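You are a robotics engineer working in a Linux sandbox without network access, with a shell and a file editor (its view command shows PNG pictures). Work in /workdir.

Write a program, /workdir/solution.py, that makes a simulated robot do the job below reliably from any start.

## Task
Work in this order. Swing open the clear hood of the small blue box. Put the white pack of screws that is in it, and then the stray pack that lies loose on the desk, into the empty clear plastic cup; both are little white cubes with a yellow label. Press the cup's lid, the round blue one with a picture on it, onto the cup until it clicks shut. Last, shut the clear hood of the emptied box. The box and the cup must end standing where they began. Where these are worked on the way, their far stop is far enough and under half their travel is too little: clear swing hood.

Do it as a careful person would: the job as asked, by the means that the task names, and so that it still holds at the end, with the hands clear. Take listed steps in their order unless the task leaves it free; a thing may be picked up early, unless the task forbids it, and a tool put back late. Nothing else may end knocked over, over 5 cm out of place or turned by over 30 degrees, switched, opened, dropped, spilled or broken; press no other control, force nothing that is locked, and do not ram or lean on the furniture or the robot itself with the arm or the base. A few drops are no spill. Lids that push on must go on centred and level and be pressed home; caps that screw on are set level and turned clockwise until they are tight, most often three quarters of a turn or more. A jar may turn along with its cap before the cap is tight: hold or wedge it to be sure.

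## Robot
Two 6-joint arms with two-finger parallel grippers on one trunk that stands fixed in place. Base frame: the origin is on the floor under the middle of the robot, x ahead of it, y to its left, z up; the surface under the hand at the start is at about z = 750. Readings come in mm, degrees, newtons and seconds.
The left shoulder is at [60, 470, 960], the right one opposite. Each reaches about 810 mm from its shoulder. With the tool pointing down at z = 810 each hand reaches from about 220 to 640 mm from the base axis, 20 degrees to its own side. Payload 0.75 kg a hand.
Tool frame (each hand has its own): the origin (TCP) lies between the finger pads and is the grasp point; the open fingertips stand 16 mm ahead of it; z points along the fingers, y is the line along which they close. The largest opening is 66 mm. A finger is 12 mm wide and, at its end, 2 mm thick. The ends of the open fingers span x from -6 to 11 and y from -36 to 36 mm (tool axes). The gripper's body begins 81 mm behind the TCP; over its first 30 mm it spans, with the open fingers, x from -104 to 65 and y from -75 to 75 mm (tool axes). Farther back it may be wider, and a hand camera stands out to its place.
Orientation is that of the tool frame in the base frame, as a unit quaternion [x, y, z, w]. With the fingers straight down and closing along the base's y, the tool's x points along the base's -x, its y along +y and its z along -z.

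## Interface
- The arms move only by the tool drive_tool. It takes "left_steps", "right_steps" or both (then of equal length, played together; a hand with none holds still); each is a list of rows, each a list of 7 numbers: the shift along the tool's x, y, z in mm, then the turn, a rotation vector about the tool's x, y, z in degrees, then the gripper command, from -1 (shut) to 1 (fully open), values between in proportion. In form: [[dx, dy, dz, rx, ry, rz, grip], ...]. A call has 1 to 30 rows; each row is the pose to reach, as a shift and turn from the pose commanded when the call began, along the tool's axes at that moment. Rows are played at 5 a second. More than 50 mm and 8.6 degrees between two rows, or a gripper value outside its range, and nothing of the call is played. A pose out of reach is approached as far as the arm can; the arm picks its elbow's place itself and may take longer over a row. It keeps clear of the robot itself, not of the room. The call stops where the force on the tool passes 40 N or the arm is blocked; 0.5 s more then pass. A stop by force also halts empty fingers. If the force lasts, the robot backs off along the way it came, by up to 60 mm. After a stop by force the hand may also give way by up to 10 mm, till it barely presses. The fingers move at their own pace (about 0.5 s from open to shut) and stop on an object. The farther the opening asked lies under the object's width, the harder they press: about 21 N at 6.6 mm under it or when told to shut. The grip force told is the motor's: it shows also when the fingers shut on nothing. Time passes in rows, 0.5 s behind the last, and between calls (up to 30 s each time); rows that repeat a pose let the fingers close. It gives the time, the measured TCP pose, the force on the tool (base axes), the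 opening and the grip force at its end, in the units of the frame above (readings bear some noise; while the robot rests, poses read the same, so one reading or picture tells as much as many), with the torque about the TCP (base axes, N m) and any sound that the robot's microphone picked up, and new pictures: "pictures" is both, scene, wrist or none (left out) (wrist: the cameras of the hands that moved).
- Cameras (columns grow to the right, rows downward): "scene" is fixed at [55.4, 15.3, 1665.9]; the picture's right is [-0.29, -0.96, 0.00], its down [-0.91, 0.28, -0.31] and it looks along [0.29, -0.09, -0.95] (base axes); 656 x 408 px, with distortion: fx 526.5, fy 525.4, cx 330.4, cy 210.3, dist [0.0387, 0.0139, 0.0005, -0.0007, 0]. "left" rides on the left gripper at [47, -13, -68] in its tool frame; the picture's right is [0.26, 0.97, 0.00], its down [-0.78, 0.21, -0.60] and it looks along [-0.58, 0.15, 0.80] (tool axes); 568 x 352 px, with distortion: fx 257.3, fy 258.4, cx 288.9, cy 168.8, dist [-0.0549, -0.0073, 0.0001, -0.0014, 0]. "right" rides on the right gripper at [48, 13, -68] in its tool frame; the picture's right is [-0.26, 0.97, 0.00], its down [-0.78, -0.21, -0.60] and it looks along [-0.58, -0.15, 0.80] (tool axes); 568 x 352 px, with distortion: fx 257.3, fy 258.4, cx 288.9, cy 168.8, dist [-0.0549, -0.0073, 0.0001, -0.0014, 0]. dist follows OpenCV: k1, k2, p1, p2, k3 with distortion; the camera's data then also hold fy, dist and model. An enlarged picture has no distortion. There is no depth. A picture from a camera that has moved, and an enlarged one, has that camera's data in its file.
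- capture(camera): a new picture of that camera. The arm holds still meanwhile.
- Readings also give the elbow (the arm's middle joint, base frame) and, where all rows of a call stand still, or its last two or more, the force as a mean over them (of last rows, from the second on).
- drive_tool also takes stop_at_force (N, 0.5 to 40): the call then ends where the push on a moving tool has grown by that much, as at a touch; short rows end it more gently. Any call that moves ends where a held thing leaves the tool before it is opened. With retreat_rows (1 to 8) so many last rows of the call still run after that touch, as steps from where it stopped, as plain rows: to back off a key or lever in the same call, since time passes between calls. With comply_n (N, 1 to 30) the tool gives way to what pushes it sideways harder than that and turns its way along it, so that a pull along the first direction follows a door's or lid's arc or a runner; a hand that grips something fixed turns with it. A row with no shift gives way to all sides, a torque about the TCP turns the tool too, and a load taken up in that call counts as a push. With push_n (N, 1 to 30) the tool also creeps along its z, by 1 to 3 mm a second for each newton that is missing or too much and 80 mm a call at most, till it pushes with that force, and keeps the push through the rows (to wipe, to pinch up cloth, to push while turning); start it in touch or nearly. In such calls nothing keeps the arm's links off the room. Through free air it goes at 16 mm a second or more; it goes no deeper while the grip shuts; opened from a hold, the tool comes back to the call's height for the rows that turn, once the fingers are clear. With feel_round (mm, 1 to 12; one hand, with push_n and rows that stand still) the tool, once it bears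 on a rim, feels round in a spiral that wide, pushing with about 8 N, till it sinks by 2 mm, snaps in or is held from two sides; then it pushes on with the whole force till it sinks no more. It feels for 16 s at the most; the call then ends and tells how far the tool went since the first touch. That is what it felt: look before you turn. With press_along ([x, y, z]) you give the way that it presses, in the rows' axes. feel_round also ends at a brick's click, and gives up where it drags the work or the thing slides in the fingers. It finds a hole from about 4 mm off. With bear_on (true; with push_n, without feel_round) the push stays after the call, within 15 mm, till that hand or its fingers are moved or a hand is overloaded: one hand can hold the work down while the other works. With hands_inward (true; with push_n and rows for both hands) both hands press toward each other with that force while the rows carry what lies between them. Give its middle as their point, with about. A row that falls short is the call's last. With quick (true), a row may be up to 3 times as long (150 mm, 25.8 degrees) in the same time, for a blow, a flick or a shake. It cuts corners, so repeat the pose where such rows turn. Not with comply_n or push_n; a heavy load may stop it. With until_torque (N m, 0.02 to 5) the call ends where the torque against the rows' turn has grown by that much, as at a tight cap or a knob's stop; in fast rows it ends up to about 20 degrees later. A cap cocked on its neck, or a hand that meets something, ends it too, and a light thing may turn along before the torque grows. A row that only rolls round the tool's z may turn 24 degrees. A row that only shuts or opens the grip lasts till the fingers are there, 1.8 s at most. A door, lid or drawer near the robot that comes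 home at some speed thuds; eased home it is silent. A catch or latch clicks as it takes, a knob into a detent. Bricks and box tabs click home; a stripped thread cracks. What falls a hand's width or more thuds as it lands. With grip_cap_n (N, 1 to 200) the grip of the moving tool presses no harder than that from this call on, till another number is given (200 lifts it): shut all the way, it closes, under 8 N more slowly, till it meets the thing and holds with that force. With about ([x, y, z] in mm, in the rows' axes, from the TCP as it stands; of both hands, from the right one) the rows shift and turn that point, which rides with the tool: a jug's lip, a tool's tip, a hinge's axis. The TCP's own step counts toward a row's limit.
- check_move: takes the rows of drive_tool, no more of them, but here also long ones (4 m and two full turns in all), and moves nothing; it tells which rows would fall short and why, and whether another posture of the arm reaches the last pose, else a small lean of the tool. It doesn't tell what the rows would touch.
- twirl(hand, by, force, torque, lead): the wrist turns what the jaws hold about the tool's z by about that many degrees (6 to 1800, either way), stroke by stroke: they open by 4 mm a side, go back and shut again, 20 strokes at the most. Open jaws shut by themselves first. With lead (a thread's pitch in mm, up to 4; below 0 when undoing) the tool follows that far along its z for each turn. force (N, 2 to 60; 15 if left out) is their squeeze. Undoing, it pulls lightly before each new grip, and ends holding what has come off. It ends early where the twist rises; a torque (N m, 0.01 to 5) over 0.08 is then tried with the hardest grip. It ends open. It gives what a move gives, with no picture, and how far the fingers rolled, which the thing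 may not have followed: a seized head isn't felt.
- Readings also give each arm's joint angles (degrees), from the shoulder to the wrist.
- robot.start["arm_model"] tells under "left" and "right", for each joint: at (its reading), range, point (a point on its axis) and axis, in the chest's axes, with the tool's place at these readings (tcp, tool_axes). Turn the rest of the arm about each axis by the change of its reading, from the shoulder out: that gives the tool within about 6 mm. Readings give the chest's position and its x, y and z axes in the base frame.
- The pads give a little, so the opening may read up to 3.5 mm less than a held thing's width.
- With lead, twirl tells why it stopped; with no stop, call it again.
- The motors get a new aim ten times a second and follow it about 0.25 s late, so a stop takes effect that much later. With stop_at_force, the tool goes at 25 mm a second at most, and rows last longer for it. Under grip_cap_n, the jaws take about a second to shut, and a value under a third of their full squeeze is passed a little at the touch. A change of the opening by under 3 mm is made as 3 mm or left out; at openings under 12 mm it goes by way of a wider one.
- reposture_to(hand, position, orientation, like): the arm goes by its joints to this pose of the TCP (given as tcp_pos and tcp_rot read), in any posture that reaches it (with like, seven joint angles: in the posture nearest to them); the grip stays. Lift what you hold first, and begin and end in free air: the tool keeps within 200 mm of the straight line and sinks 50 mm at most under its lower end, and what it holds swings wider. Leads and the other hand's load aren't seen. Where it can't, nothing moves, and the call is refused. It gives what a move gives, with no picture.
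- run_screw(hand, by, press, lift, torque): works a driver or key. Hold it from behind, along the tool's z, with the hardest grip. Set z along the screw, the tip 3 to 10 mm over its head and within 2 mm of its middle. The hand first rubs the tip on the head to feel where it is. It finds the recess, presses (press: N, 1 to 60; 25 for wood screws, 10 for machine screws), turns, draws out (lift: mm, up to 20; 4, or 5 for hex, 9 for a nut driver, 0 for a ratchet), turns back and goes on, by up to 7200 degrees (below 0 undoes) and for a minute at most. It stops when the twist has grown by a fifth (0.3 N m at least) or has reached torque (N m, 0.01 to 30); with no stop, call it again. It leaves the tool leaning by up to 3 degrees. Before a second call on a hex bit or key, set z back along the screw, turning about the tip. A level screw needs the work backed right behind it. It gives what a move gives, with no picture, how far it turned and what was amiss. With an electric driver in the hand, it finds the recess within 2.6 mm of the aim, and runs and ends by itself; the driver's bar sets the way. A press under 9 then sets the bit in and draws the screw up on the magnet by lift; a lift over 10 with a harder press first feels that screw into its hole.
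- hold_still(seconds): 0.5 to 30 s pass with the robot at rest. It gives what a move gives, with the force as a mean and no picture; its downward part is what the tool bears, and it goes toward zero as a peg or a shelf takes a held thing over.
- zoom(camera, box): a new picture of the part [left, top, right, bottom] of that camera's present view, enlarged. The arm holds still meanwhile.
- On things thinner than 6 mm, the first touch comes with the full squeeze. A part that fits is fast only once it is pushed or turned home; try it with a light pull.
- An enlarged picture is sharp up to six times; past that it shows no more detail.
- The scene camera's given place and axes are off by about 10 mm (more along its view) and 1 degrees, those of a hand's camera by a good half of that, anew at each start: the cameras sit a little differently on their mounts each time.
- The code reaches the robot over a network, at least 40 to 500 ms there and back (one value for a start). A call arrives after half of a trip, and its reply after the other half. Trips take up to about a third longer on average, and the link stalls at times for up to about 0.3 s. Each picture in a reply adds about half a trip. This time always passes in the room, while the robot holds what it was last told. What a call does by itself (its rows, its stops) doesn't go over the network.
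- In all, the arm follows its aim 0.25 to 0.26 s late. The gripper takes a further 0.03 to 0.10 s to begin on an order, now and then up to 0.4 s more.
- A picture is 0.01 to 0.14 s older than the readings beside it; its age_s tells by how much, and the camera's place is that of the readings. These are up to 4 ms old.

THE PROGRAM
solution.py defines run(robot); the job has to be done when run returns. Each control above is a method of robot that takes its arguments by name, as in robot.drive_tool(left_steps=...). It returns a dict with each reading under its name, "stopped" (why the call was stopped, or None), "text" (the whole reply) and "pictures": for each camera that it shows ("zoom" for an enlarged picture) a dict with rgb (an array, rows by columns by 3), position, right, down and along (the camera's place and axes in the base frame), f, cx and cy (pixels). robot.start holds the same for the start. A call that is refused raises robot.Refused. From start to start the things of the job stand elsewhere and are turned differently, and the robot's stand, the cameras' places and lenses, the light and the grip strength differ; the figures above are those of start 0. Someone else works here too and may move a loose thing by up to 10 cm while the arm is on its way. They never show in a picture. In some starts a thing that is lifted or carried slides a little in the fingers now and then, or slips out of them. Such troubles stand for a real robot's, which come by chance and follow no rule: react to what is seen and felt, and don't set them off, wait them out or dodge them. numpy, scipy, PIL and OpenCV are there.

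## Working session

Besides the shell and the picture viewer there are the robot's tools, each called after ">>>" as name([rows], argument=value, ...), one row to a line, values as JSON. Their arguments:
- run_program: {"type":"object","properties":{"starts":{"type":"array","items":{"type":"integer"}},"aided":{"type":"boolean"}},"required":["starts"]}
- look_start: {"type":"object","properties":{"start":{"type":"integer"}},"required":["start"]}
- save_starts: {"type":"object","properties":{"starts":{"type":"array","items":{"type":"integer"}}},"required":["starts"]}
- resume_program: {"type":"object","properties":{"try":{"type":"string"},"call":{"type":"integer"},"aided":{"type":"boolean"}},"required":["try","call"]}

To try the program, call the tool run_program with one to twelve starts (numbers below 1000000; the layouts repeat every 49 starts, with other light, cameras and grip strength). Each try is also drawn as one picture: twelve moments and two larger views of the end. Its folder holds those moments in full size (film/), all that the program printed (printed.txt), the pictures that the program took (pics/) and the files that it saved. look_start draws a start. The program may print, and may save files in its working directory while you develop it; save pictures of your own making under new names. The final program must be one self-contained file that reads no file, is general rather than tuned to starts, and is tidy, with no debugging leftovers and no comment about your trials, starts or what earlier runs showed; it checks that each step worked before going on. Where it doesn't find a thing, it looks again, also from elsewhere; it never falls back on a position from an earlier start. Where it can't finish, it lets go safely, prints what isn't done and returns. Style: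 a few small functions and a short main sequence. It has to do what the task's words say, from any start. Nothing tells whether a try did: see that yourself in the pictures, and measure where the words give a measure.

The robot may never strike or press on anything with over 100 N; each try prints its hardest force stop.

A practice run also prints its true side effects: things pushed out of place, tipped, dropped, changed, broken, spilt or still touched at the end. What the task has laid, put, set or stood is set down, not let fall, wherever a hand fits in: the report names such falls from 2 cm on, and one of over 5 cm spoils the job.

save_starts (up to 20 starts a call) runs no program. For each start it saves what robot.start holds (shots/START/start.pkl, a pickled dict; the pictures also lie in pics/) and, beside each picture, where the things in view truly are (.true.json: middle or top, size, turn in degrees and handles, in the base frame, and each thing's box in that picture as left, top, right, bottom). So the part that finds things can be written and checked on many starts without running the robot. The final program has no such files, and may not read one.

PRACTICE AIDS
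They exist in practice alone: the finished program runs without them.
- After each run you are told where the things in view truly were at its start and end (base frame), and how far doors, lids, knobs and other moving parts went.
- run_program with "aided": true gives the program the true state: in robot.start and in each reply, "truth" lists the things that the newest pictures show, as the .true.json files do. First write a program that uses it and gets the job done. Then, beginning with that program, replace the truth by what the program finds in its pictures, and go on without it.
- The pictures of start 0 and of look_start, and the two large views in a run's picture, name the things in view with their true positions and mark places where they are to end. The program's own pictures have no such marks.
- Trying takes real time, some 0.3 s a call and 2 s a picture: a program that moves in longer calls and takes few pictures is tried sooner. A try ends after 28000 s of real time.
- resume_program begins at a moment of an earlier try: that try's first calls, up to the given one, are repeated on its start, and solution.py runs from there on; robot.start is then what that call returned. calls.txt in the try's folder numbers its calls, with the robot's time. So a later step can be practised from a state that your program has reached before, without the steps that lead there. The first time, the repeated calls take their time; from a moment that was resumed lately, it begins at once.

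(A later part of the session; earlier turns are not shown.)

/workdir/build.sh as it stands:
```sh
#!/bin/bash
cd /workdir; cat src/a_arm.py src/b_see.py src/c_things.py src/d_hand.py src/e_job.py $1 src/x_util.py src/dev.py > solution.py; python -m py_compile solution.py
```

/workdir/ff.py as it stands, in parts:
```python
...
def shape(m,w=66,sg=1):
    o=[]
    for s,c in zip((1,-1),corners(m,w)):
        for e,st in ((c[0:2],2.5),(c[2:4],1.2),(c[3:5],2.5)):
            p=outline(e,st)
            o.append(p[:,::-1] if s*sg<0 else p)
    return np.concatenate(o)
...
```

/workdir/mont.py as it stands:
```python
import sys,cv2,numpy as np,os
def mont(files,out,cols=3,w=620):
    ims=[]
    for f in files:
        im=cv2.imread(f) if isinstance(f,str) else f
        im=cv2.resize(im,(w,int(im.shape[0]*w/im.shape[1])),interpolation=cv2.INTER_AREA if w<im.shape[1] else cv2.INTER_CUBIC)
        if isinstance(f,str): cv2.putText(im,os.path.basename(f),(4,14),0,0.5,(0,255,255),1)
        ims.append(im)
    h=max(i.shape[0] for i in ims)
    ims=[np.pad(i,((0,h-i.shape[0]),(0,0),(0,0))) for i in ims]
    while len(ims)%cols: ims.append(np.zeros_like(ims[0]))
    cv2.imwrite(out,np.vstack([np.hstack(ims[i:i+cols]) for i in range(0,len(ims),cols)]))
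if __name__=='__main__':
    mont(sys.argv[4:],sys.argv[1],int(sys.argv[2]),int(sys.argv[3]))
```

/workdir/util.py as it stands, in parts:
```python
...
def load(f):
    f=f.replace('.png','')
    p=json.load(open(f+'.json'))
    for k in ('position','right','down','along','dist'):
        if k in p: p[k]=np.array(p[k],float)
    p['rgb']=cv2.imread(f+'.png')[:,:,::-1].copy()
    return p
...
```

>>> run_program(starts=[1239,1240,1241,1242,1243,1244,1245,1246,1247,1248,1249,1250])

```text
start 1239: the program ran to its end; ended at 457 s after 230 calls; force stops 0; side effects: none; picture: runs/058_start1239/film.png
truly, at the start (base frame, mm): clear swing hood middle [518.0, 25.0, 803.0], turned to -0.0 degrees (shut 0.0, open 72.0); sealed pack of screws middle [517.0, 25.0, 765.0], turned -90.0 degrees; clear water cup middle [446.0, -169.0, 795.0], turned -120.0 degrees; sealed pack of screws middle [307.0, -135.0, 761.0], turned -130.0 degrees; blue cup lid middle [480.0, -300.0, 863.0], turned -90.0 degrees; white talc bottle middle [480.0, -300.0, 803.0], turned -90.0 degrees; blue swing-hood box middle [529.0, 25.0, 772.0], turned -90.0 degrees; large water bottle middle [588.0, 229.0, 907.0], turned -50.0 degrees; loudspeaker module middle [584.0, -218.0, 755.0], turned -87.0 degrees; red precision screwdriver middle [659.0, -96.0, 754.0], turned -131.0 degrees; white phone battery middle [633.0, -196.0, 755.0], turned -87.0 degrees; used tissue wad middle [646.0, -251.0, 753.0]; opened grey phone middle [647.0, -195.0, 753.0], turned -87.0 degrees; steel wristwatch middle [782.0, 12.0, 899.0], turned -62.0 degrees
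truly, at the end (base frame, mm): clear swing hood middle [517.0, 25.0, 803.0], turned to -0.0 degrees (shut 0.0, open 72.0); clear water cup middle [446.0, -170.0, 795.0], turned -116.0 degrees; white talc bottle cap middle [480.0, -300.0, 855.0], turned -90.0 degrees; black head mount plate middle [574.0, -545.0, 758.0], turned -86.0 degrees; short side strap middle [572.0, -509.0, 757.0]; large water bottle middle [588.0, 229.0, 907.0], turned -50.0 degrees; white talc bottle middle [480.0, -300.0, 803.0], turned -90.0 degrees; black head strap middle [618.0, -547.0, 759.0]
truly, parts that move: clear swing hood turns from 0 (shut) to 72 (open) degrees: -0 at the start, -0 to 72 on the way, -0 at the end; watch bracelet end turns from 0 (shut) to 100 (open) degrees: -0 at the start, -0 to -0 on the way, -0 at the end; warmer switch slides from 0 (shut) to 16 (open) mm: -0 at the start, -0 to -0 on the way, -0 at the end
Done.

start 1240: the program ran to its end; ended at 676 s after 328 calls; force stops 1, the hardest at 40 N; side effects: none; picture: runs/058_start1240/film.png
truly, at the start (base frame, mm): clear swing hood middle [468.0, 75.0, 803.0], turned to -0.0 degrees (shut 0.0, open 72.0); sealed pack of screws middle [467.0, 75.0, 765.0], turned -90.0 degrees; clear water cup middle [349.0, 0.0, 795.0], turned -133.0 degrees; sealed pack of screws middle [314.0, -88.0, 761.0], turned 2.0 degrees; blue bottle cap middle [538.0, 279.0, 1061.0], turned -50.0 degrees; large water bottle middle [538.0, 279.0, 907.0], turned -50.0 degrees; blue cup lid middle [430.0, -250.0, 863.0], turned -90.0 degrees; blue swing-hood box middle [479.0, 75.0, 772.0], turned -90.0 degrees; white talc bottle middle [430.0, -250.0, 803.0], turned -90.0 degrees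; loudspeaker module middle [534.0, -168.0, 755.0], turned -87.0 degrees; red precision screwdriver middle [609.0, -46.0, 754.0], turned -131.0 degrees; steel wristwatch middle [732.0, 63.0, 899.0], turned -62.0 degrees; white phone battery middle [583.0, -146.0, 755.0], turned -87.0 degrees; small black screwdriver middle [654.0, 43.0, 753.0], turned 58.0 degrees
truly, at the end (base frame, mm): clear swing hood middle [468.0, 78.0, 803.0], turned to -0.0 degrees (shut 0.0, open 72.0); clear water cup middle [349.0, -3.0, 795.0], turned -133.0 degrees; blue bottle cap middle [538.0, 279.0, 1061.0], turned -50.0 degrees; large water bottle middle [538.0, 279.0, 907.0], turned -50.0 degrees; black head mount plate middle [524.0, -494.0, 758.0], turned -86.0 degrees; short side strap middle [522.0, -459.0, 757.0]; black head strap middle [568.0, -496.0, 759.0]; light blue taped cable middle [536.0, -653.0, 713.0]; white talc bottle cap middle [430.0, -250.0, 855.0], turned -90.0 degrees
truly, parts that move: clear swing hood turns from 0 (shut) to 72 (open) degrees: -0 at the start, -0 to 72 on the way, -0 at the end; warmer switch slides from 0 (shut) to 16 (open) mm: -0 at the start, -0 to -0 on the way, -0 at the end; watch bracelet end turns from 0 (shut) to 100 (open) degrees: -0 at the start, -0 to -0 on the way, -0 at the end
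Trouble: the left arm was stopped: stopped in row 2 (left hand): the force on the tool passed its limit at 40 N (the readings are from after the stop); the commanded pose is now the measured one
Done.

start 1241: the program ran to its end; ended at 506 s after 244 calls; force stops 0; side effects: none; picture: runs/058_start1241/film.png
truly, at the start (base frame, mm): clear swing hood middle [468.0, 75.0, 803.0], turned to -0.0 degrees (shut 0.0, open 72.0); sealed pack of screws middle [467.0, 75.0, 765.0], turned -90.0 degrees; clear water cup middle [403.0, -97.0, 795.0], turned 44.0 degrees; sealed pack of screws middle [323.0, -70.0, 761.0], turned 29.0 degrees; blue cup lid middle [430.0, -250.0, 863.0], turned -90.0 degrees; white talc bottle middle [430.0, -250.0, 803.0], turned -90.0 degrees; blue swing-hood box middle [479.0, 75.0, 772.0], turned -90.0 degrees; large water bottle middle [538.0, 279.0, 907.0], turned -50.0 degrees; loudspeaker module middle [534.0, -168.0, 755.0], turned -87.0 degrees; white phone battery middle [583.0, -146.0, 755.0], turned -87.0 degrees; used tissue wad middle [596.0, -201.0, 753.0]; opened grey phone middle [597.0, -145.0, 753.0], turned -87.0 degrees; green main board middle [616.0, -300.0, 755.0], turned 112.0 degrees; red precision screwdriver middle [609.0, -46.0, 754.0], turned -131.0 degrees; black main board middle [646.0, -142.0, 755.0], turned -87.0 degrees; steel wristwatch middle [732.0, 62.0, 899.0], turned -62.0 degrees
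truly, at the end (base frame, mm): clear swing hood middle [467.0, 75.0, 803.0], turned to -0.0 degrees (shut 0.0, open 72.0); large water bottle middle [538.0, 279.0, 907.0], turned -50.0 degrees; black head mount plate middle [524.0, -495.0, 758.0], turned -86.0 degrees; short side strap middle [522.0, -459.0, 757.0]; white talc bottle cap middle [430.0, -250.0, 855.0], turned -90.0 degrees; light blue taped cable middle [536.0, -653.0, 713.0]
truly, parts that move: clear swing hood turns from 0 (shut) to 72 (open) degrees: -0 at the start, -0 to 72 on the way, -0 at the end; watch bracelet end turns from 0 (shut) to 100 (open) degrees: -0 at the start, -0 to -0 on the way, -0 at the end
Done.

start 1242: the program ran to its end; ended at 502 s after 263 calls; force stops 0; side effects: none; picture: runs/058_start1242/film.png
truly, at the start (base frame, mm): clear swing hood middle [568.0, 175.0, 803.0], turned to -0.0 degrees (shut 0.0, open 72.0); sealed pack of screws middle [567.0, 175.0, 765.0], turned -90.0 degrees; clear water cup middle [383.0, 14.0, 795.0], turned 16.0 degrees; sealed pack of screws middle [305.0, -22.0, 761.0], turned 14.0 degrees; blue cup lid middle [530.0, -150.0, 863.0], turned -90.0 degrees; white talc bottle middle [530.0, -150.0, 803.0], turned -90.0 degrees; blue bottle cap middle [638.0, 379.0, 1061.0], turned -50.0 degrees; large water bottle middle [638.0, 379.0, 907.0], turned -50.0 degrees; loudspeaker module middle [634.0, -68.0, 755.0], turned -87.0 degrees; blue swing-hood box middle [579.0, 175.0, 772.0], turned -90.0 degrees; white phone battery middle [683.0, -46.0, 755.0], turned -87.0 degrees; opened grey phone middle [697.0, -45.0, 753.0], turned -87.0 degrees; used tissue wad middle [696.0, -101.0, 753.0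]
truly, at the end (base frame, mm): clear swing hood middle [573.0, 175.0, 803.0], turned to -0.0 degrees (shut 0.0, open 72.0); sealed pack of screws middle [384.0, 13.0, 781.0], turned -117.0 degrees; clear water cup middle [385.0, 13.0, 795.0], turned 18.0 degrees; sealed pack of screws middle [384.0, 11.0, 803.0], turned 62.0 degrees; blue bottle cap middle [638.0, 379.0, 1061.0], turned -50.0 degrees; large water bottle middle [638.0, 379.0, 907.0], turned -50.0 degrees
truly, parts that move: clear swing hood turns from 0 (shut) to 72 (open) degrees: -0 at the start, -0 to 72 on the way, -0 at the end; watch bracelet end turns from 0 (shut) to 100 (open) degrees: -0 at the start, -0 to -0 on the way, -0 at the end
Done.

start 1243: the program ran to its end; ended at 495 s after 245 calls; force stops 0; side effects: none; picture: runs/058_start1243/film.png
truly, at the start (base frame, mm): clear swing hood middle [468.0, 25.0, 803.0], turned to -0.0 degrees (shut 0.0, open 72.0); sealed pack of screws middle [467.0, 25.0, 765.0], turned -90.0 degrees; clear water cup middle [324.0, -152.0, 795.0], turned -16.0 degrees; sealed pack of screws middle [263.0, -431.0, 761.0], turned 67.0 degrees; blue cup lid middle [430.0, -300.0, 863.0], turned -90.0 degrees; white talc bottle middle [430.0, -300.0, 803.0], turned -90.0 degrees; blue swing-hood box middle [479.0, 25.0, 772.0], turned -90.0 degrees; large water bottle middle [538.0, 229.0, 907.0], turned -50.0 degrees; short side strap middle [522.0, -509.0, 757.0]; black head mount plate middle [524.0, -545.0, 758.0], turned -86.0 degrees; green main board middle [616.0, -350.0, 755.0], turned 112.0 degrees; loudspeaker module middle [534.0, -218.0, 755.0], turned -87.0 degrees; black head strap middle [568.0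, -547.0, 759.0]; red precision screwdriver middle [609.0, -96.0, 754.0], turned -131.0 degrees; used tissue wad middle [596.0, -251.0, 753.0]; blue film strip middle [659.0, -388.0, 750.0], turned -90.0 degrees
truly, at the end (base frame, mm): clear swing hood middle [466.0, 24.0, 803.0], turned to -0.0 degrees (shut 0.0, open 72.0); sealed pack of screws middle [326.0, -155.0, 781.0], turned 143.0 degrees; clear water cup middle [325.0, -155.0, 795.0], turned -11.0 degrees; black head mount plate middle [524.0, -545.0, 758.0], turned -86.0 degrees; white talc bottle cap middle [430.0, -300.0, 855.0], turned -90.0 degrees; short side strap middle [522.0, -509.0, 757.0]; large water bottle middle [538.0, 229.0, 907.0], turned -50.0 degrees; black head strap middle [568.0, -547.0, 759.0]; white talc bottle middle [430.0, -300.0, 803.0], turned -90.0 degrees; light blue taped cable middle [536.0, -703.0, 713.0]
truly, parts that move: clear swing hood turns from 0 (shut) to 72 (open) degrees: -0 at the start, -0 to 72 on the way, -0 at the end; watch bracelet end turns from 0 (shut) to 100 (open) degrees: -0 at the start, -0 to -0 on the way, -0 at the end; warmer switch slides from 0 (shut) to 16 (open) mm: -0 at the start, -0 to -0 on the way, -0 at the end
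Done.

start 1244: the program ran to its end; ended at 672 s after 283 calls; force stops 0; side effects: none; picture: runs/058_start1244/film.png
truly, at the start (base frame, mm): clear swing hood middle [468.0, 75.0, 803.0], turned to -0.0 degrees (shut 0.0, open 72.0); sealed pack of screws middle [467.0, 75.0, 765.0], turned -90.0 degrees; clear water cup middle [396.0, -175.0, 795.0], turned -158.0 degrees; sealed pack of screws middle [308.0, -216.0, 761.0], turned 57.0 degrees; blue cup lid middle [430.0, -250.0, 863.0], turned -90.0 degrees; white talc bottle middle [430.0, -250.0, 803.0], turned -90.0 degrees; blue swing-hood box middle [479.0, 75.0, 772.0], turned -90.0 degrees; large water bottle middle [538.0, 279.0, 907.0], turned -50.0 degrees; loudspeaker module middle [534.0, -168.0, 755.0], turned -87.0 degrees; white phone battery middle [583.0, -146.0, 755.0], turned -87.0 degrees; used tissue wad middle [596.0, -201.0, 753.0]; opened grey phone middle [597.0, -145.0, 753.0], turned -87.0 degrees
truly, at the end (base frame, mm): clear swing hood middle [472.0, 75.0, 803.0], turned to -0.0 degrees (shut 0.0, open 72.0); clear water cup middle [399.0, -178.0, 795.0], turned -153.0 degrees; large water bottle middle [538.0, 279.0, 907.0], turned -50.0 degrees; black head mount plate middle [524.0, -495.0, 758.0], turned -86.0 degrees; short side strap middle [522.0, -459.0, 757.0]; black head strap middle [568.0, -497.0, 759.0]; white talc bottle cap middle [430.0, -250.0, 855.0], turned -90.0 degrees; light blue taped cable middle [536.0, -653.0, 713.0]
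truly, parts that move: clear swing hood turns from 0 (shut) to 72 (open) degrees: -0 at the start, -0 to 72 on the way, -0 at the end; warmer switch slides from 0 (shut) to 16 (open) mm: -0 at the start, -0 to -0 on the way, -0 at the end; watch bracelet end turns from 0 (shut) to 100 (open) degrees: -0 at the start, -0 to -0 on the way, -0 at the end
Done.

start 1245: the program ran to its end; ended at 640 s after 293 calls; force stops 0; side effects: none; picture: runs/058_start1245/film.png
truly, at the start (base frame, mm): clear swing hood middle [518.0, 75.0, 803.0], turned to -0.0 degrees (shut 0.0, open 72.0); sealed pack of screws middle [517.0, 75.0, 765.0], turned -90.0 degrees; clear water cup middle [465.0, -34.0, 795.0], turned 17.0 degrees; sealed pack of screws middle [346.0, -316.0, 761.0], turned -53.0 degrees; blue cup lid middle [480.0, -250.0, 863.0], turned -90.0 degrees; blue swing-hood box middle [529.0, 75.0, 772.0], turned -90.0 degrees; large water bottle middle [588.0, 279.0, 907.0], turned -50.0 degrees; white talc bottle middle [480.0, -250.0, 803.0], turned -90.0 degrees; red precision screwdriver middle [659.0, -46.0, 754.0], turned -131.0 degrees
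truly, at the end (base frame, mm): clear swing hood middle [515.0, 75.0, 803.0], turned to -0.0 degrees (shut 0.0, open 72.0); clear water cup middle [467.0, -32.0, 795.0], turned 29.0 degrees; large water bottle middle [588.0, 279.0, 907.0], turned -50.0 degrees; white talc bottle cap middle [480.0, -250.0, 855.0], turned -90.0 degrees
truly, parts that move: clear swing hood turns from 0 (shut) to 72 (open) degrees: -0 at the start, -0 to 72 on the way, -0 at the end; watch bracelet end turns from 0 (shut) to 100 (open) degrees: -0 at the start, -0 to -0 on the way, -0 at the end
Done.

start 1246: the program ran to its end; ended at 528 s after 252 calls; force stops 0; side effects: none; picture: runs/058_start1246/film.png
truly, at the start (base frame, mm): clear swing hood middle [518.0, 25.0, 803.0], turned to -0.0 degrees (shut 0.0, open 72.0); sealed pack of screws middle [517.0, 25.0, 765.0], turned -90.0 degrees; clear water cup middle [494.0, -132.0, 795.0], turned 92.0 degrees; sealed pack of screws middle [373.0, -368.0, 761.0], turned 169.0 degrees; blue cup lid middle [480.0, -300.0, 863.0], turned -90.0 degrees; blue swing-hood box middle [529.0, 25.0, 772.0], turned -90.0 degrees; white talc bottle middle [480.0, -300.0, 803.0], turned -90.0 degrees; large water bottle middle [588.0, 229.0, 907.0], turned -50.0 degrees; red precision screwdriver middle [659.0, -96.0, 754.0], turned -131.0 degrees; loudspeaker module middle [584.0, -218.0, 755.0], turned -87.0 degrees; steel wristwatch middle [782.0, 12.0, 899.0], turned -62.0 degrees
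truly, at the end (base frame, mm): clear swing hood middle [517.0, 24.0, 803.0], turned to -0.0 degrees (shut 0.0, open 72.0); blue bottle cap middle [588.0, 229.0, 1061.0], turned -50.0 degrees; white talc bottle cap middle [480.0, -300.0, 855.0], turned -90.0 degrees; black head mount plate middle [574.0, -545.0, 758.0], turned -86.0 degrees; large water bottle middle [588.0, 229.0, 907.0], turned -50.0 degrees; short side strap middle [572.0, -509.0, 757.0]; white talc bottle middle [480.0, -300.0, 803.0], turned -90.0 degrees
truly, parts that move: clear swing hood turns from 0 (shut) to 72 (open) degrees: -0 at the start, -0 to 72 on the way, -0 at the end; watch bracelet end turns from 0 (shut) to 100 (open) degrees: -0 at the start, -0 to -0 on the way, -0 at the end
Done.

start 1247: the program ran to its end; ended at 601 s after 304 calls; force stops 0; side effects: none; picture: runs/058_start1247/film.png
truly, at the start (base frame, mm): clear swing hood middle [518.0, 75.0, 803.0], turned to -0.0 degrees (shut 0.0, open 72.0); sealed pack of screws middle [517.0, 75.0, 765.0], turned -90.0 degrees; clear water cup middle [410.0, 30.0, 795.0], turned -21.0 degrees; sealed pack of screws middle [281.0, -188.0, 761.0], turned -120.0 degrees; blue bottle cap middle [588.0, 279.0, 1061.0], turned -50.0 degrees; large water bottle middle [588.0, 279.0, 907.0], turned -50.0 degrees; blue cup lid middle [480.0, -250.0, 863.0], turned -90.0 degrees; blue swing-hood box middle [529.0, 75.0, 772.0], turned -90.0 degrees; white talc bottle middle [480.0, -250.0, 803.0], turned -90.0 degrees; red precision screwdriver middle [659.0, -46.0, 754.0], turned -131.0 degrees
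truly, at the end (base frame, mm): clear swing hood middle [519.0, 75.0, 803.0], turned to -0.0 degrees (shut 0.0, open 72.0); sealed pack of screws middle [412.0, 28.0, 780.0], turned -131.0 degrees; clear water cup middle [411.0, 27.0, 795.0], turned -28.0 degrees; blue bottle cap middle [588.0, 279.0, 1061.0], turned -50.0 degrees; large water bottle middle [588.0, 279.0, 907.0], turned -50.0 degrees; black head mount plate middle [574.0, -494.0, 758.0], turned -86.0 degrees
truly, parts that move: clear swing hood turns from 0 (shut) to 72 (open) degrees: -0 at the start, -0 to 72 on the way, -0 at the end; watch bracelet end turns from 0 (shut) to 100 (open) degrees: -0 at the start, -0 to -0 on the way, -0 at the end
Done.

start 1248: the program ran to its end; ended at 444 s after 233 calls; force stops 0; side effects: none; picture: runs/058_start1248/film.png
truly, at the start (base frame, mm): clear swing hood middle [468.0, 75.0, 803.0], turned to -0.0 degrees (shut 0.0, open 72.0); sealed pack of screws middle [467.0, 75.0, 765.0], turned -90.0 degrees; clear water cup middle [300.0, -184.0, 795.0], turned 178.0 degrees; sealed pack of screws middle [292.0, -349.0, 761.0], turned 48.0 degrees; blue cup lid middle [430.0, -250.0, 863.0], turned -90.0 degrees; white talc bottle middle [430.0, -250.0, 803.0], turned -90.0 degrees; blue swing-hood box middle [479.0, 75.0, 772.0], turned -90.0 degrees; blue bottle cap middle [538.0, 279.0, 1061.0], turned -50.0 degrees; large water bottle middle [538.0, 279.0, 907.0], turned -50.0 degrees; red precision screwdriver middle [609.0, -46.0, 754.0], turned -131.0 degrees; loudspeaker module middle [534.0, -168.0, 755.0], turned -87.0 degrees; white phone battery middle [583.0, -146.0, 755.0], turned -87.0 degrees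; short side strap middle [522.0, -459.0, 757.0]; steel wristwatch middle [732.0, 63.0, 899.0], turned -62.0 degrees; opened grey phone middle [597.0, -145.0, 753.0], turned -87.0 degrees; used tissue wad middle [596.0, -201.0, 753.0]
truly, at the end (base frame, mm): clear swing hood middle [466.0, 77.0, 803.0], turned to -0.0 degrees (shut 0.0, open 72.0); sealed pack of screws middle [300.0, -184.0, 781.0], turned 126.0 degrees; clear water cup middle [299.0, -185.0, 795.0], turned 178.0 degrees; sealed pack of screws middle [300.0, -185.0, 803.0], turned 49.0 degrees; blue bottle cap middle [538.0, 279.0, 1061.0], turned -50.0 degrees; large water bottle middle [538.0, 279.0, 907.0], turned -50.0 degrees; black head mount plate middle [524.0, -494.0, 758.0], turned -86.0 degrees; short side strap middle [522.0, -459.0, 757.0]; black head strap middle [568.0, -496.0, 759.0]; light blue taped cable middle [536.0, -653.0, 713.0]; white talc bottle cap middle [430.0, -250.0, 855.0], turned -90.0 degrees
truly, parts that move: clear swing hood turns from 0 (shut) to 72 (open) degrees: -0 at the start, -0 to 72 on the way, -0 at the end; watch bracelet end turns from 0 (shut) to 100 (open) degrees: -0 at the start, -0 to -0 on the way, -0 at the end
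Done.

start 1249: the program ran to its end; ended at 682 s after 314 calls; force stops 0; side effects: none; picture: runs/058_start1249/film.png
truly, at the start (base frame, mm): clear swing hood middle [518.0, 75.0, 803.0], turned to -0.0 degrees (shut 0.0, open 72.0); sealed pack of screws middle [517.0, 75.0, 765.0], turned -90.0 degrees; clear water cup middle [566.0, -44.0, 795.0], turned -1.0 degrees; sealed pack of screws middle [282.0, -263.0, 761.0], turned -31.0 degrees; blue cup lid middle [480.0, -250.0, 863.0], turned -90.0 degrees; white talc bottle middle [480.0, -250.0, 803.0], turned -90.0 degrees; blue swing-hood box middle [529.0, 75.0, 772.0], turned -90.0 degrees; large water bottle middle [588.0, 279.0, 907.0], turned -50.0 degrees
truly, at the end (base frame, mm): clear swing hood middle [515.0, 75.0, 803.0], turned to -0.0 degrees (shut 0.0, open 72.0); clear water cup middle [565.0, -47.0, 795.0], turned -12.0 degrees; large water bottle middle [588.0, 279.0, 907.0], turned -50.0 degrees; white talc bottle cap middle [480.0, -250.0, 855.0], turned -90.0 degrees; light blue taped cable middle [586.0, -653.0, 713.0]
truly, parts that move: clear swing hood turns from 0 (shut) to 72 (open) degrees: -0 at the start, -0 to 72 on the way, -0 at the end; watch bracelet end turns from 0 (shut) to 100 (open) degrees: -0 at the start, -0 to -0 on the way, -0 at the end
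Done.

start 1250: the program ran to its end; ended at 454 s after 230 calls; force stops 0; side effects: none; picture: runs/058_start1250/film.png
truly, at the start (base frame, mm): clear swing hood middle [468.0, 25.0, 803.0], turned to -0.0 degrees (shut 0.0, open 72.0); sealed pack of screws middle [467.0, 25.0, 765.0], turned -90.0 degrees; clear water cup middle [248.0, -156.0, 795.0], turned 7.0 degrees; sealed pack of screws middle [282.0, -344.0, 761.0], turned 160.0 degrees; blue cup lid middle [430.0, -300.0, 863.0], turned -90.0 degrees; large water bottle middle [538.0, 229.0, 907.0], turned -50.0 degrees; blue swing-hood box middle [479.0, 25.0, 772.0], turned -90.0 degrees; white talc bottle middle [430.0, -300.0, 803.0], turned -90.0 degrees; red precision screwdriver middle [609.0, -96.0, 754.0], turned -131.0 degrees; steel wristwatch middle [732.0, 13.0, 899.0], turned -62.0 degrees; loudspeaker module middle [534.0, -218.0, 755.0], turned -87.0 degrees; short side strap middle [522.0, -509.0, 757.0]; small black screwdriver middle [654.0, -7.0, 753.0], turned 58.0 degrees; used tissue wad middle [596.0, -251.0, 753.0]; green main board middle [616.0, -350.0, 755.0], turned 112.0 degrees; blue pry stick middle [673.0, -35.0, 753.0], turned -120.0 degrees
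truly, at the end (base frame, mm): clear swing hood middle [470.0, 28.0, 803.0], turned to -0.0 degrees (shut 0.0, open 72.0); clear water cup middle [248.0, -159.0, 795.0], turned -1.0 degrees; black head mount plate middle [524.0, -544.0, 758.0], turned -86.0 degrees; white talc bottle cap middle [430.0, -300.0, 855.0], turned -90.0 degrees; short side strap middle [522.0, -509.0, 757.0]; large water bottle middle [538.0, 229.0, 907.0], turned -50.0 degrees; black head strap middle [568.0, -546.0, 759.0]; white talc bottle middle [430.0, -300.0, 803.0], turned -90.0 degrees; light blue taped cable middle [536.0, -703.0, 713.0]
truly, parts that move: clear swing hood turns from 0 (shut) to 72 (open) degrees: -0 at the start, -0 to 72 on the way, -0 at the end; watch bracelet end turns from 0 (shut) to 100 (open) degrees: -0 at the start, -0 to -0 on the way, -0 at the end; warmer switch slides from 0 (shut) to 16 (open) mm: -0 at the start, -0 to -0 on the way, -0 at the end
Done.
```

```bash
cd /workdir && python ev.py 058; grep -c . runs/058_start1240/calls.txt; for d in runs/058*; do echo -n "$d "; grep -o -i "heard[^;]*" $d/calls.txt | tr '\n' '|' | cut -c1-150; echo; done
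```

```text
328
runs/058_start1239 
runs/058_start1240 
runs/058_start1241 
runs/058_start1242 
runs/058_start1243 
runs/058_start1244 
runs/058_start1245 
runs/058_start1246 
runs/058_start1247 
runs/058_start1248 
runs/058_start1249 
runs/058_start1250 
```

View /workdir/v/a.png

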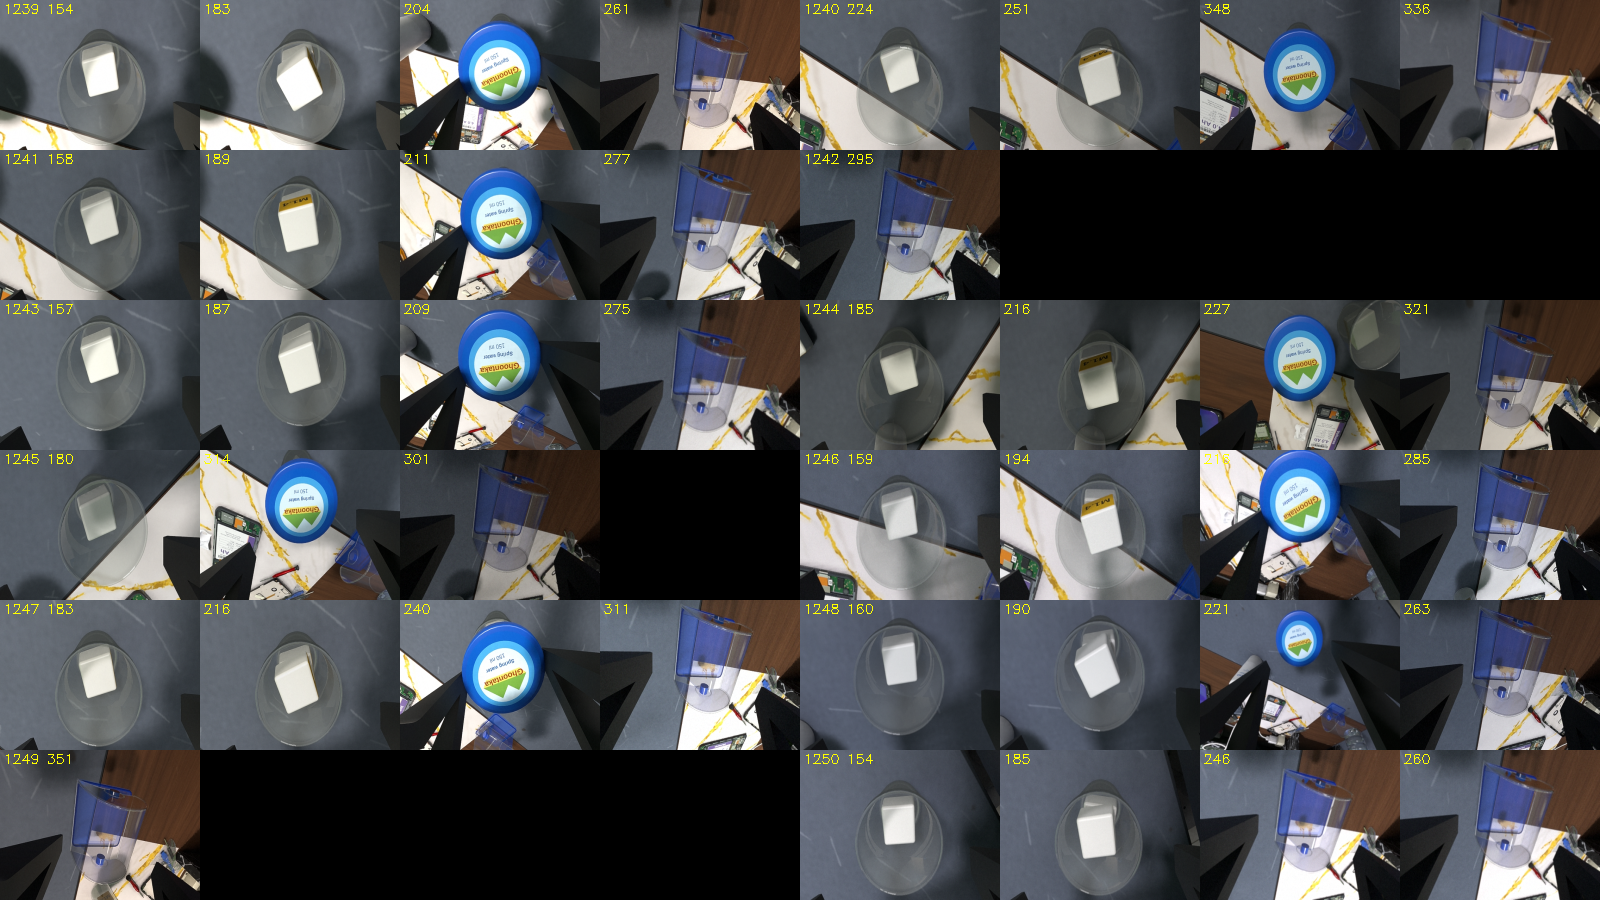

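```bash
cd /workdir && ls runs/058_start1242 runs/058_start1242/film; sed -n '150,175p' runs/058_start1242/calls.txt | cut -c1-200; ls runs/058_start1242/pics | sed -n '1,20p' | tr '\n' ' '; cat runs/058_start1242/pics/295_zoom.json
```

```text
runs/058_start1242:
calls.txt
film
film.png
pics
printed.txt
solution.py

runs/058_start1242/film:
00_0s.png
01_19s.png
02_68s.png
03_93s.png
04_118s.png
05_153s.png
06_187s.png
07_235s.png
08_292s.png
09_370s.png
10_447s.png
11_502s.png
150 296.9 s drive_tool
151 298.7 s drive_tool
152 302.0 s drive_tool
153 304.7 s drive_tool
154 307.0 s drive_tool
155 311.2 s drive_tool
156 312.3 s drive_tool
157 312.4 s zoom
158 315.1 s drive_tool
159 315.2 s zoom
160 316.6 s drive_tool
161 317.8 s drive_tool
162 319.6 s drive_tool
163 321.8 s drive_tool
164 323.9 s drive_tool
165 324.9 s drive_tool
166 325.1 s zoom
167 325.4 s zoom
168 327.2 s drive_tool
169 333.3 s drive_tool
170 334.5 s drive_tool
171 335.2 s zoom
172 337.0 s drive_tool
173 337.1 s zoom
174 338.9 s drive_tool
175 344.6 s drive_tool
000_left.json 000_left.png 000_right.json 000_right.png 000_scene.json 000_scene.png 001_left.json 001_left.png 002_left.json 002_left.png 005_right.json 005_right.png 007_right.json 007_right.png 010_scene.json 010_scene.png 011_zoom.json 011_zoom.png 012_zoom.json 012_zoom.png {"position": [477.5, 236.5, 939.2], "right": [0.8591, 0.3031, 0.4124], "down": [-0.0374, -0.7663, 0.6413], "along": [0.5105, -0.5664, -0.647], "f": 402.1, "cx": 318.3, "cy": 274.6, "age_s": 0.106}
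```

```bash
cd /workdir && cat > ev.py <<'EOF'
"""evidence sheet for unaided runs: python ev.py RUN [out]: per start: look into cup 1, 2, shut cup, shut box"""
import sys,glob,json,os,cv2,numpy as np
from mont import mont
ims=[]
for d in sorted(glob.glob('/workdir/runs/%s*'%sys.argv[1])):
    Z=sorted(glob.glob(d+'/pics/*_zoom.json')); N=[int(os.path.basename(z)[:-10]) for z in Z]; o=np.argsort(N); Z=[Z[i] for i in o]; N=sorted(N)
    Jn=[json.load(open(z)) for z in Z]; hand=[i for i,j in enumerate(Jn) if j['position'][2]<1300]
    pairs=[i for i in hand if i-1 in hand and N[i]==N[i-1]+1 and np.allclose(Jn[i]['position'],Jn[i-1]['position'],atol=1) and Jn[i]['position'][2]>940]
    pairs=[i for i in pairs if not any(0<N[k]-N[i]<6 for k in pairs)][-2:]
    def islid(i):
        im=cv2.imread(Z[i][:-4]+'png').astype(float); b,g,r=im[...,0],im[...,1],im[...,2]
        return ((b>100)&(b>2.5*r)).mean()>.025 and ((g>1.15*r)&(g>1.6*b)&(g>90)).mean()>.002
    lid=next(([i] for i in hand[::-1] if islid(i)),[])
    box=[i for i in hand if abs(Jn[i]['along'][1]+.55)<.15 and abs(Jn[i]['along'][0]-.48)<.15 and abs(Jn[i]['along'][2]+.66)<.1][-1:]
    row=pairs+lid+box
    for k in range(4):
        im=cv2.resize(cv2.imread(Z[row[k]][:-4]+'png'),(200,150),interpolation=cv2.INTER_AREA) if k<len(row) else np.zeros((150,200,3),np.uint8)
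        cv2.putText(im,(d.split('start')[1]+' ' if k==0 else '')+(str(N[row[k]]) if k<len(row) else ''),(3,13),0,.45,(0,255,255),1); ims.append(im)
mont(ims,sys.argv[2] if len(sys.argv)>2 else '/workdir/v/a.png',8,200)
EOF
python ev.py 058
```

```text
(no output)
```

View /workdir/v/a.png

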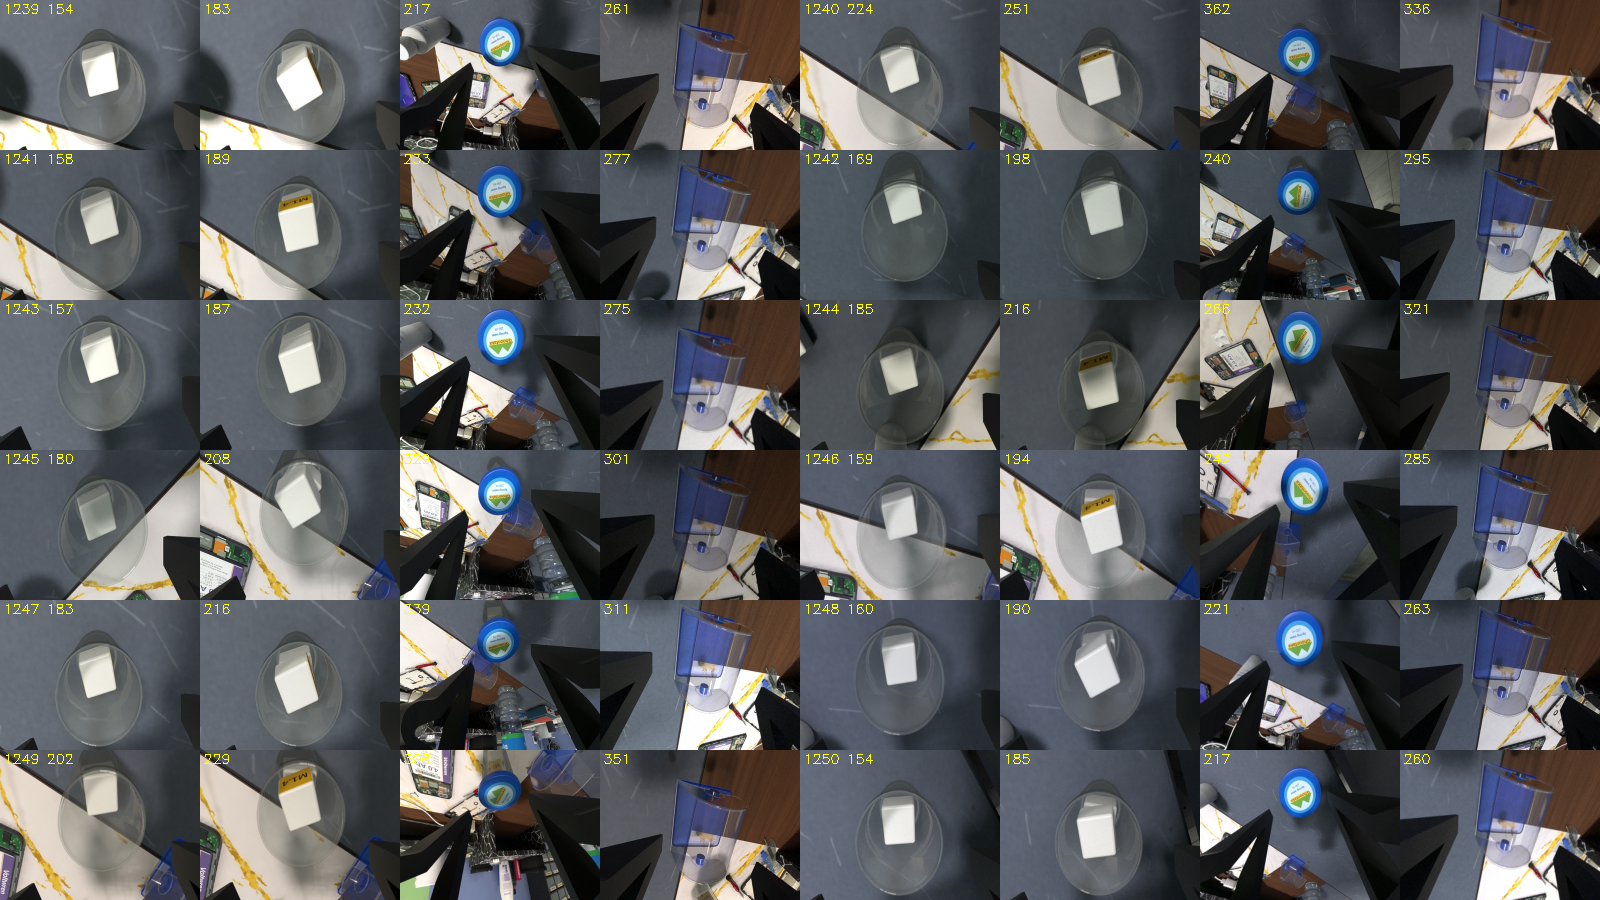

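```bash
cd /workdir && python - <<'EOF'
import cv2,glob,numpy as np
rows=[]
for s in (1241,1246):
    F=sorted(glob.glob(f'runs/058_start{s}/film/*'))
    a,b=cv2.imread(F[0]),cv2.imread(F[-1]); print(a.shape)
    rows.append(np.hstack([a,b]))
im=np.vstack(rows); cv2.imwrite('v/a.png',cv2.resize(im,None,fx=min(1,1400/im.shape[1]),fy=min(1,1400/im.shape[1]),interpolation=cv2.INTER_AREA))
EOF
cat runs/058_start1240/printed.txt; grep -n "capture\|stop" runs/058_start1240/calls.txt | head -20
```

```text
(400, 640, 3)
(400, 640, 3)
Trouble: the left arm was stopped: stopped in row 2 (left hand): the force on the tool passed its limit at 40 N (the readings are from after the stop); the commanded pose is now the measured one
Done.
7:7 20.5 s capture
70:70 166.6 s capture
262:262 550.5 s capture
302:302 624.7 s capture
327:327 675.6 s capture
```

View /workdir/v/a.png

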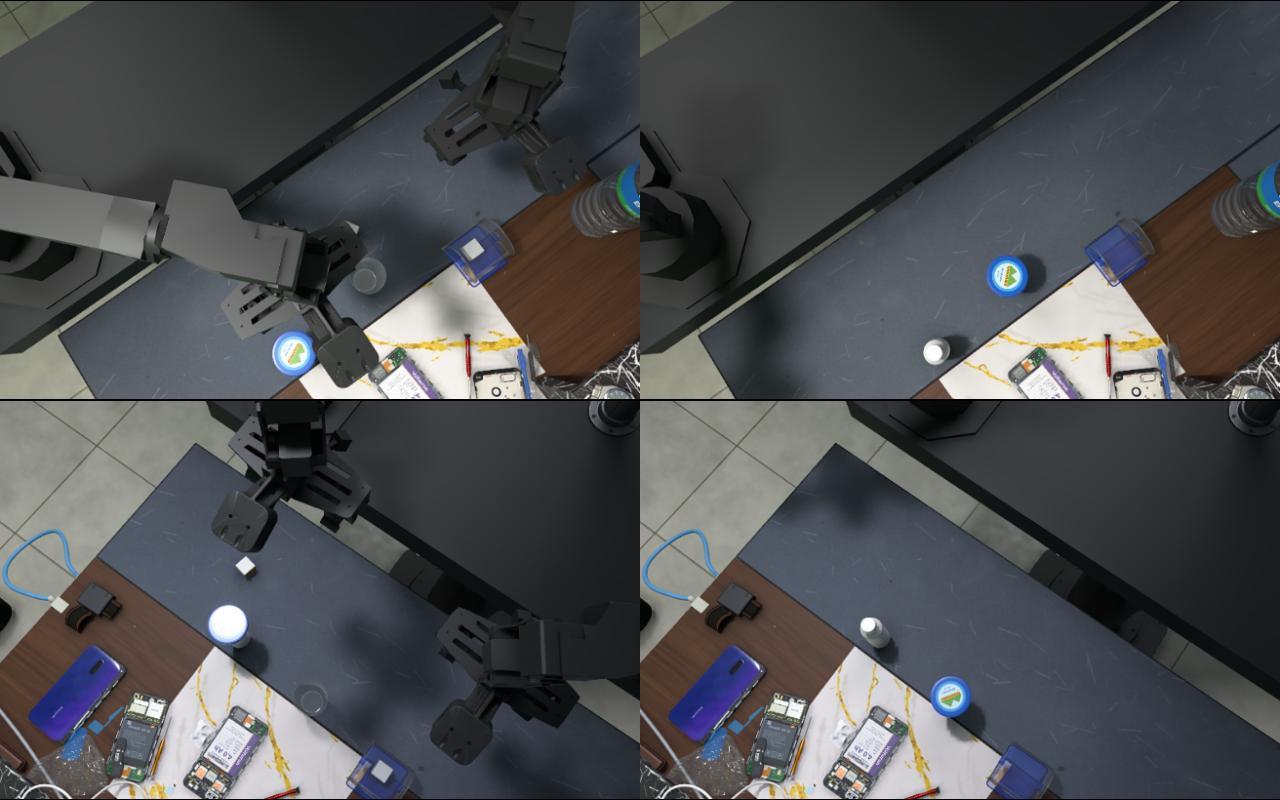

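```bash
cd /workdir && sed -n '36,72p' runs/058_start1240/calls.txt | tr '\n' ';'; ls runs/058_start1240/pics | grep png | sed -n '1,40p' | tr '\n' ' '; ls runs/058_start1240/film
```

```text
36 93.9 s drive_tool;37 95.6 s drive_tool;38 95.8 s zoom;39 98.3 s drive_tool;40 101.6 s drive_tool;41 103.3 s drive_tool;42 107.0 s drive_tool;43 108.9 s drive_tool;44 111.5 s drive_tool;45 113.8 s drive_tool;46 116.1 s drive_tool;47 117.4 s drive_tool;48 117.6 s zoom;49 119.3 s drive_tool;50 124.0 s drive_tool;51 128.8 s drive_tool;52 130.0 s drive_tool;53 132.9 s drive_tool;54 136.5 s drive_tool;55 137.6 s drive_tool;56 138.4 s zoom;57 142.2 s drive_tool;58 143.5 s drive_tool;59 143.7 s zoom;60 146.7 s drive_tool;61 149.5 s drive_tool;62 150.8 s drive_tool;63 152.1 s drive_tool;64 153.8 s drive_tool;65 156.2 s drive_tool;66 157.9 s drive_tool;67 162.2 s drive_tool;68 165.3 s drive_tool;69 166.4 s drive_tool;70 166.6 s capture;71 166.9 s zoom;72 167.2 s zoom;000_left.png 000_right.png 000_scene.png 001_left.png 002_left.png 005_right.png 007_right.png 010_scene.png 011_zoom.png 012_zoom.png 013_zoom.png 014_zoom.png 015_zoom.png 016_zoom.png 017_zoom.png 018_zoom.png 019_left.png 021_left.png 023_zoom.png 025_left.png 028_zoom.png 030_left.png 032_left.png 034_right.png 036_right.png 038_zoom.png 039_right.png 042_zoom.png 044_zoom.png 048_zoom.png 061_zoom.png 063_right.png 065_right.png 071_zoom.png 075_zoom.png 088_scene.png 089_zoom.png 090_zoom.png 091_zoom.png 092_zoom.png 00_0s.png
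01_20s.png
02_70s.png
03_107s.png
04_142s.png
05_199s.png
06_251s.png
07_313s.png
08_391s.png
09_511s.png
10_613s.png
11_676s.png
```

```bash
cd /workdir && python - <<'EOF'
import cv2,glob,numpy as np
from mont import mont
d='runs/058_start1240/'
ims=[cv2.imread(d+f) for f in ('film/03_107s.png','film/04_142s.png','pics/071_zoom.png','pics/075_zoom.png','pics/088_scene.png','film/05_199s.png')]
mont([cv2.resize(i,(500,330)) for i in ims],'v/a.png',3,500)
EOF
```

```text
(no output)
```

View /workdir/v/a.png

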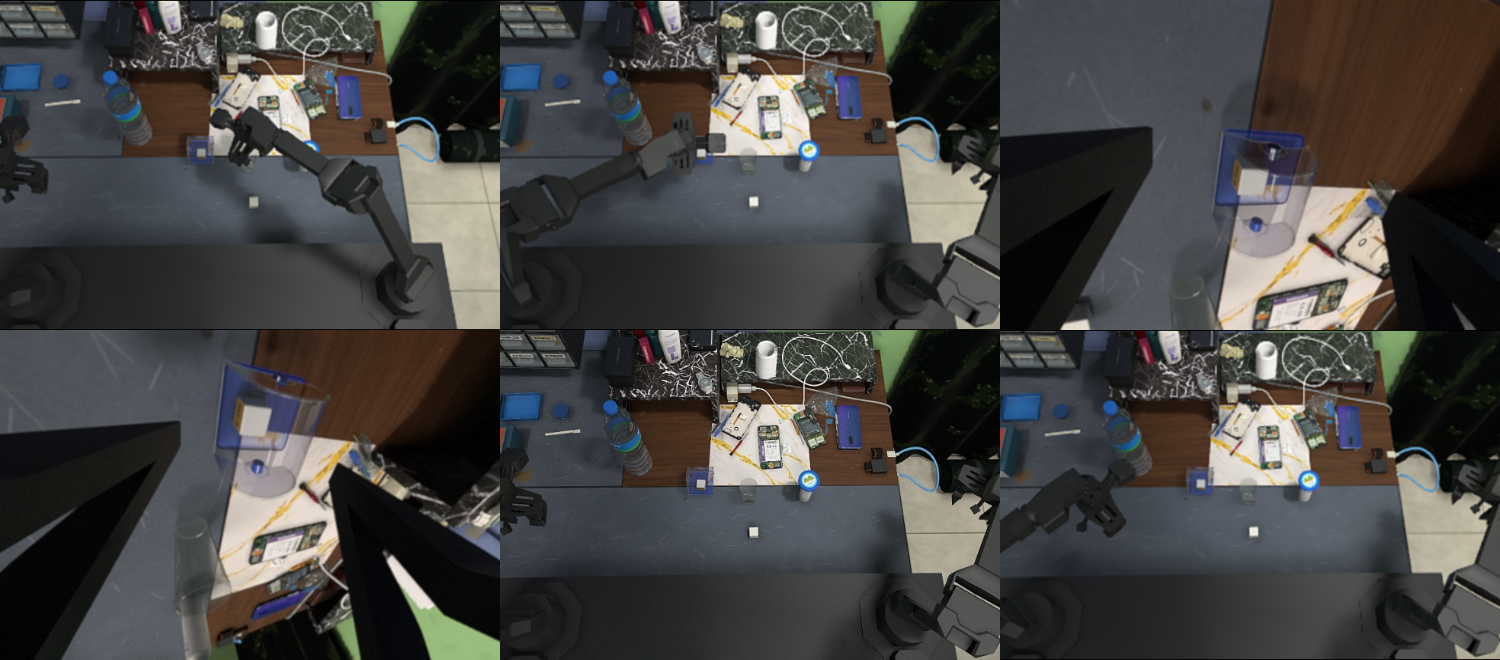

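```bash
cd /workdir && ./build.sh
```

```text
(no output)
```

>>> run_program(starts=[1240,5], aided=true)

```text
start 1240: the program ran to its end; ended at 651 s after 326 calls; force stops 0; side effects: none; picture: runs/059_start1240/film.png
truly, at the start (base frame, mm): clear swing hood middle [468.0, 75.0, 803.0], turned to -0.0 degrees (shut 0.0, open 72.0); sealed pack of screws middle [467.0, 75.0, 765.0], turned -90.0 degrees; clear water cup middle [349.0, 0.0, 795.0], turned -133.0 degrees; sealed pack of screws middle [314.0, -88.0, 761.0], turned 2.0 degrees; blue bottle cap middle [538.0, 279.0, 1061.0], turned -50.0 degrees; large water bottle middle [538.0, 279.0, 907.0], turned -50.0 degrees; blue cup lid middle [430.0, -250.0, 863.0], turned -90.0 degrees; blue swing-hood box middle [479.0, 75.0, 772.0], turned -90.0 degrees; white talc bottle middle [430.0, -250.0, 803.0], turned -90.0 degrees; loudspeaker module middle [534.0, -168.0, 755.0], turned -87.0 degrees; red precision screwdriver middle [609.0, -46.0, 754.0], turned -131.0 degrees; steel wristwatch middle [732.0, 63.0, 899.0], turned -62.0 degrees; white phone battery middle [583.0, -146.0, 755.0], turned -87.0 degrees; small black screwdriver middle [654.0, 43.0, 753.0], turned 58.0 degrees
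truly, at the end (base frame, mm): clear swing hood middle [466.0, 73.0, 803.0], turned to -0.0 degrees (shut 0.0, open 72.0); clear water cup middle [350.0, -1.0, 795.0], turned -123.0 degrees; blue bottle cap middle [538.0, 279.0, 1061.0], turned -50.0 degrees; large water bottle middle [538.0, 279.0, 907.0], turned -50.0 degrees; black head mount plate middle [524.0, -494.0, 758.0], turned -86.0 degrees; short side strap middle [522.0, -459.0, 757.0]; black head strap middle [568.0, -496.0, 759.0]; light blue taped cable middle [536.0, -653.0, 713.0]; white talc bottle cap middle [430.0, -250.0, 855.0], turned -90.0 degrees
truly, parts that move: clear swing hood turns from 0 (shut) to 72 (open) degrees: -0 at the start, -0 to 72 on the way, -0 at the end; warmer switch slides from 0 (shut) to 16 (open) mm: -0 at the start, -0 to -0 on the way, -0 at the end; watch bracelet end turns from 0 (shut) to 100 (open) degrees: -0 at the start, -0 to -0 on the way, -0 at the end
Trouble: the stray is not where it was
Done.

start 5: the simulator could not run this start; take another
```

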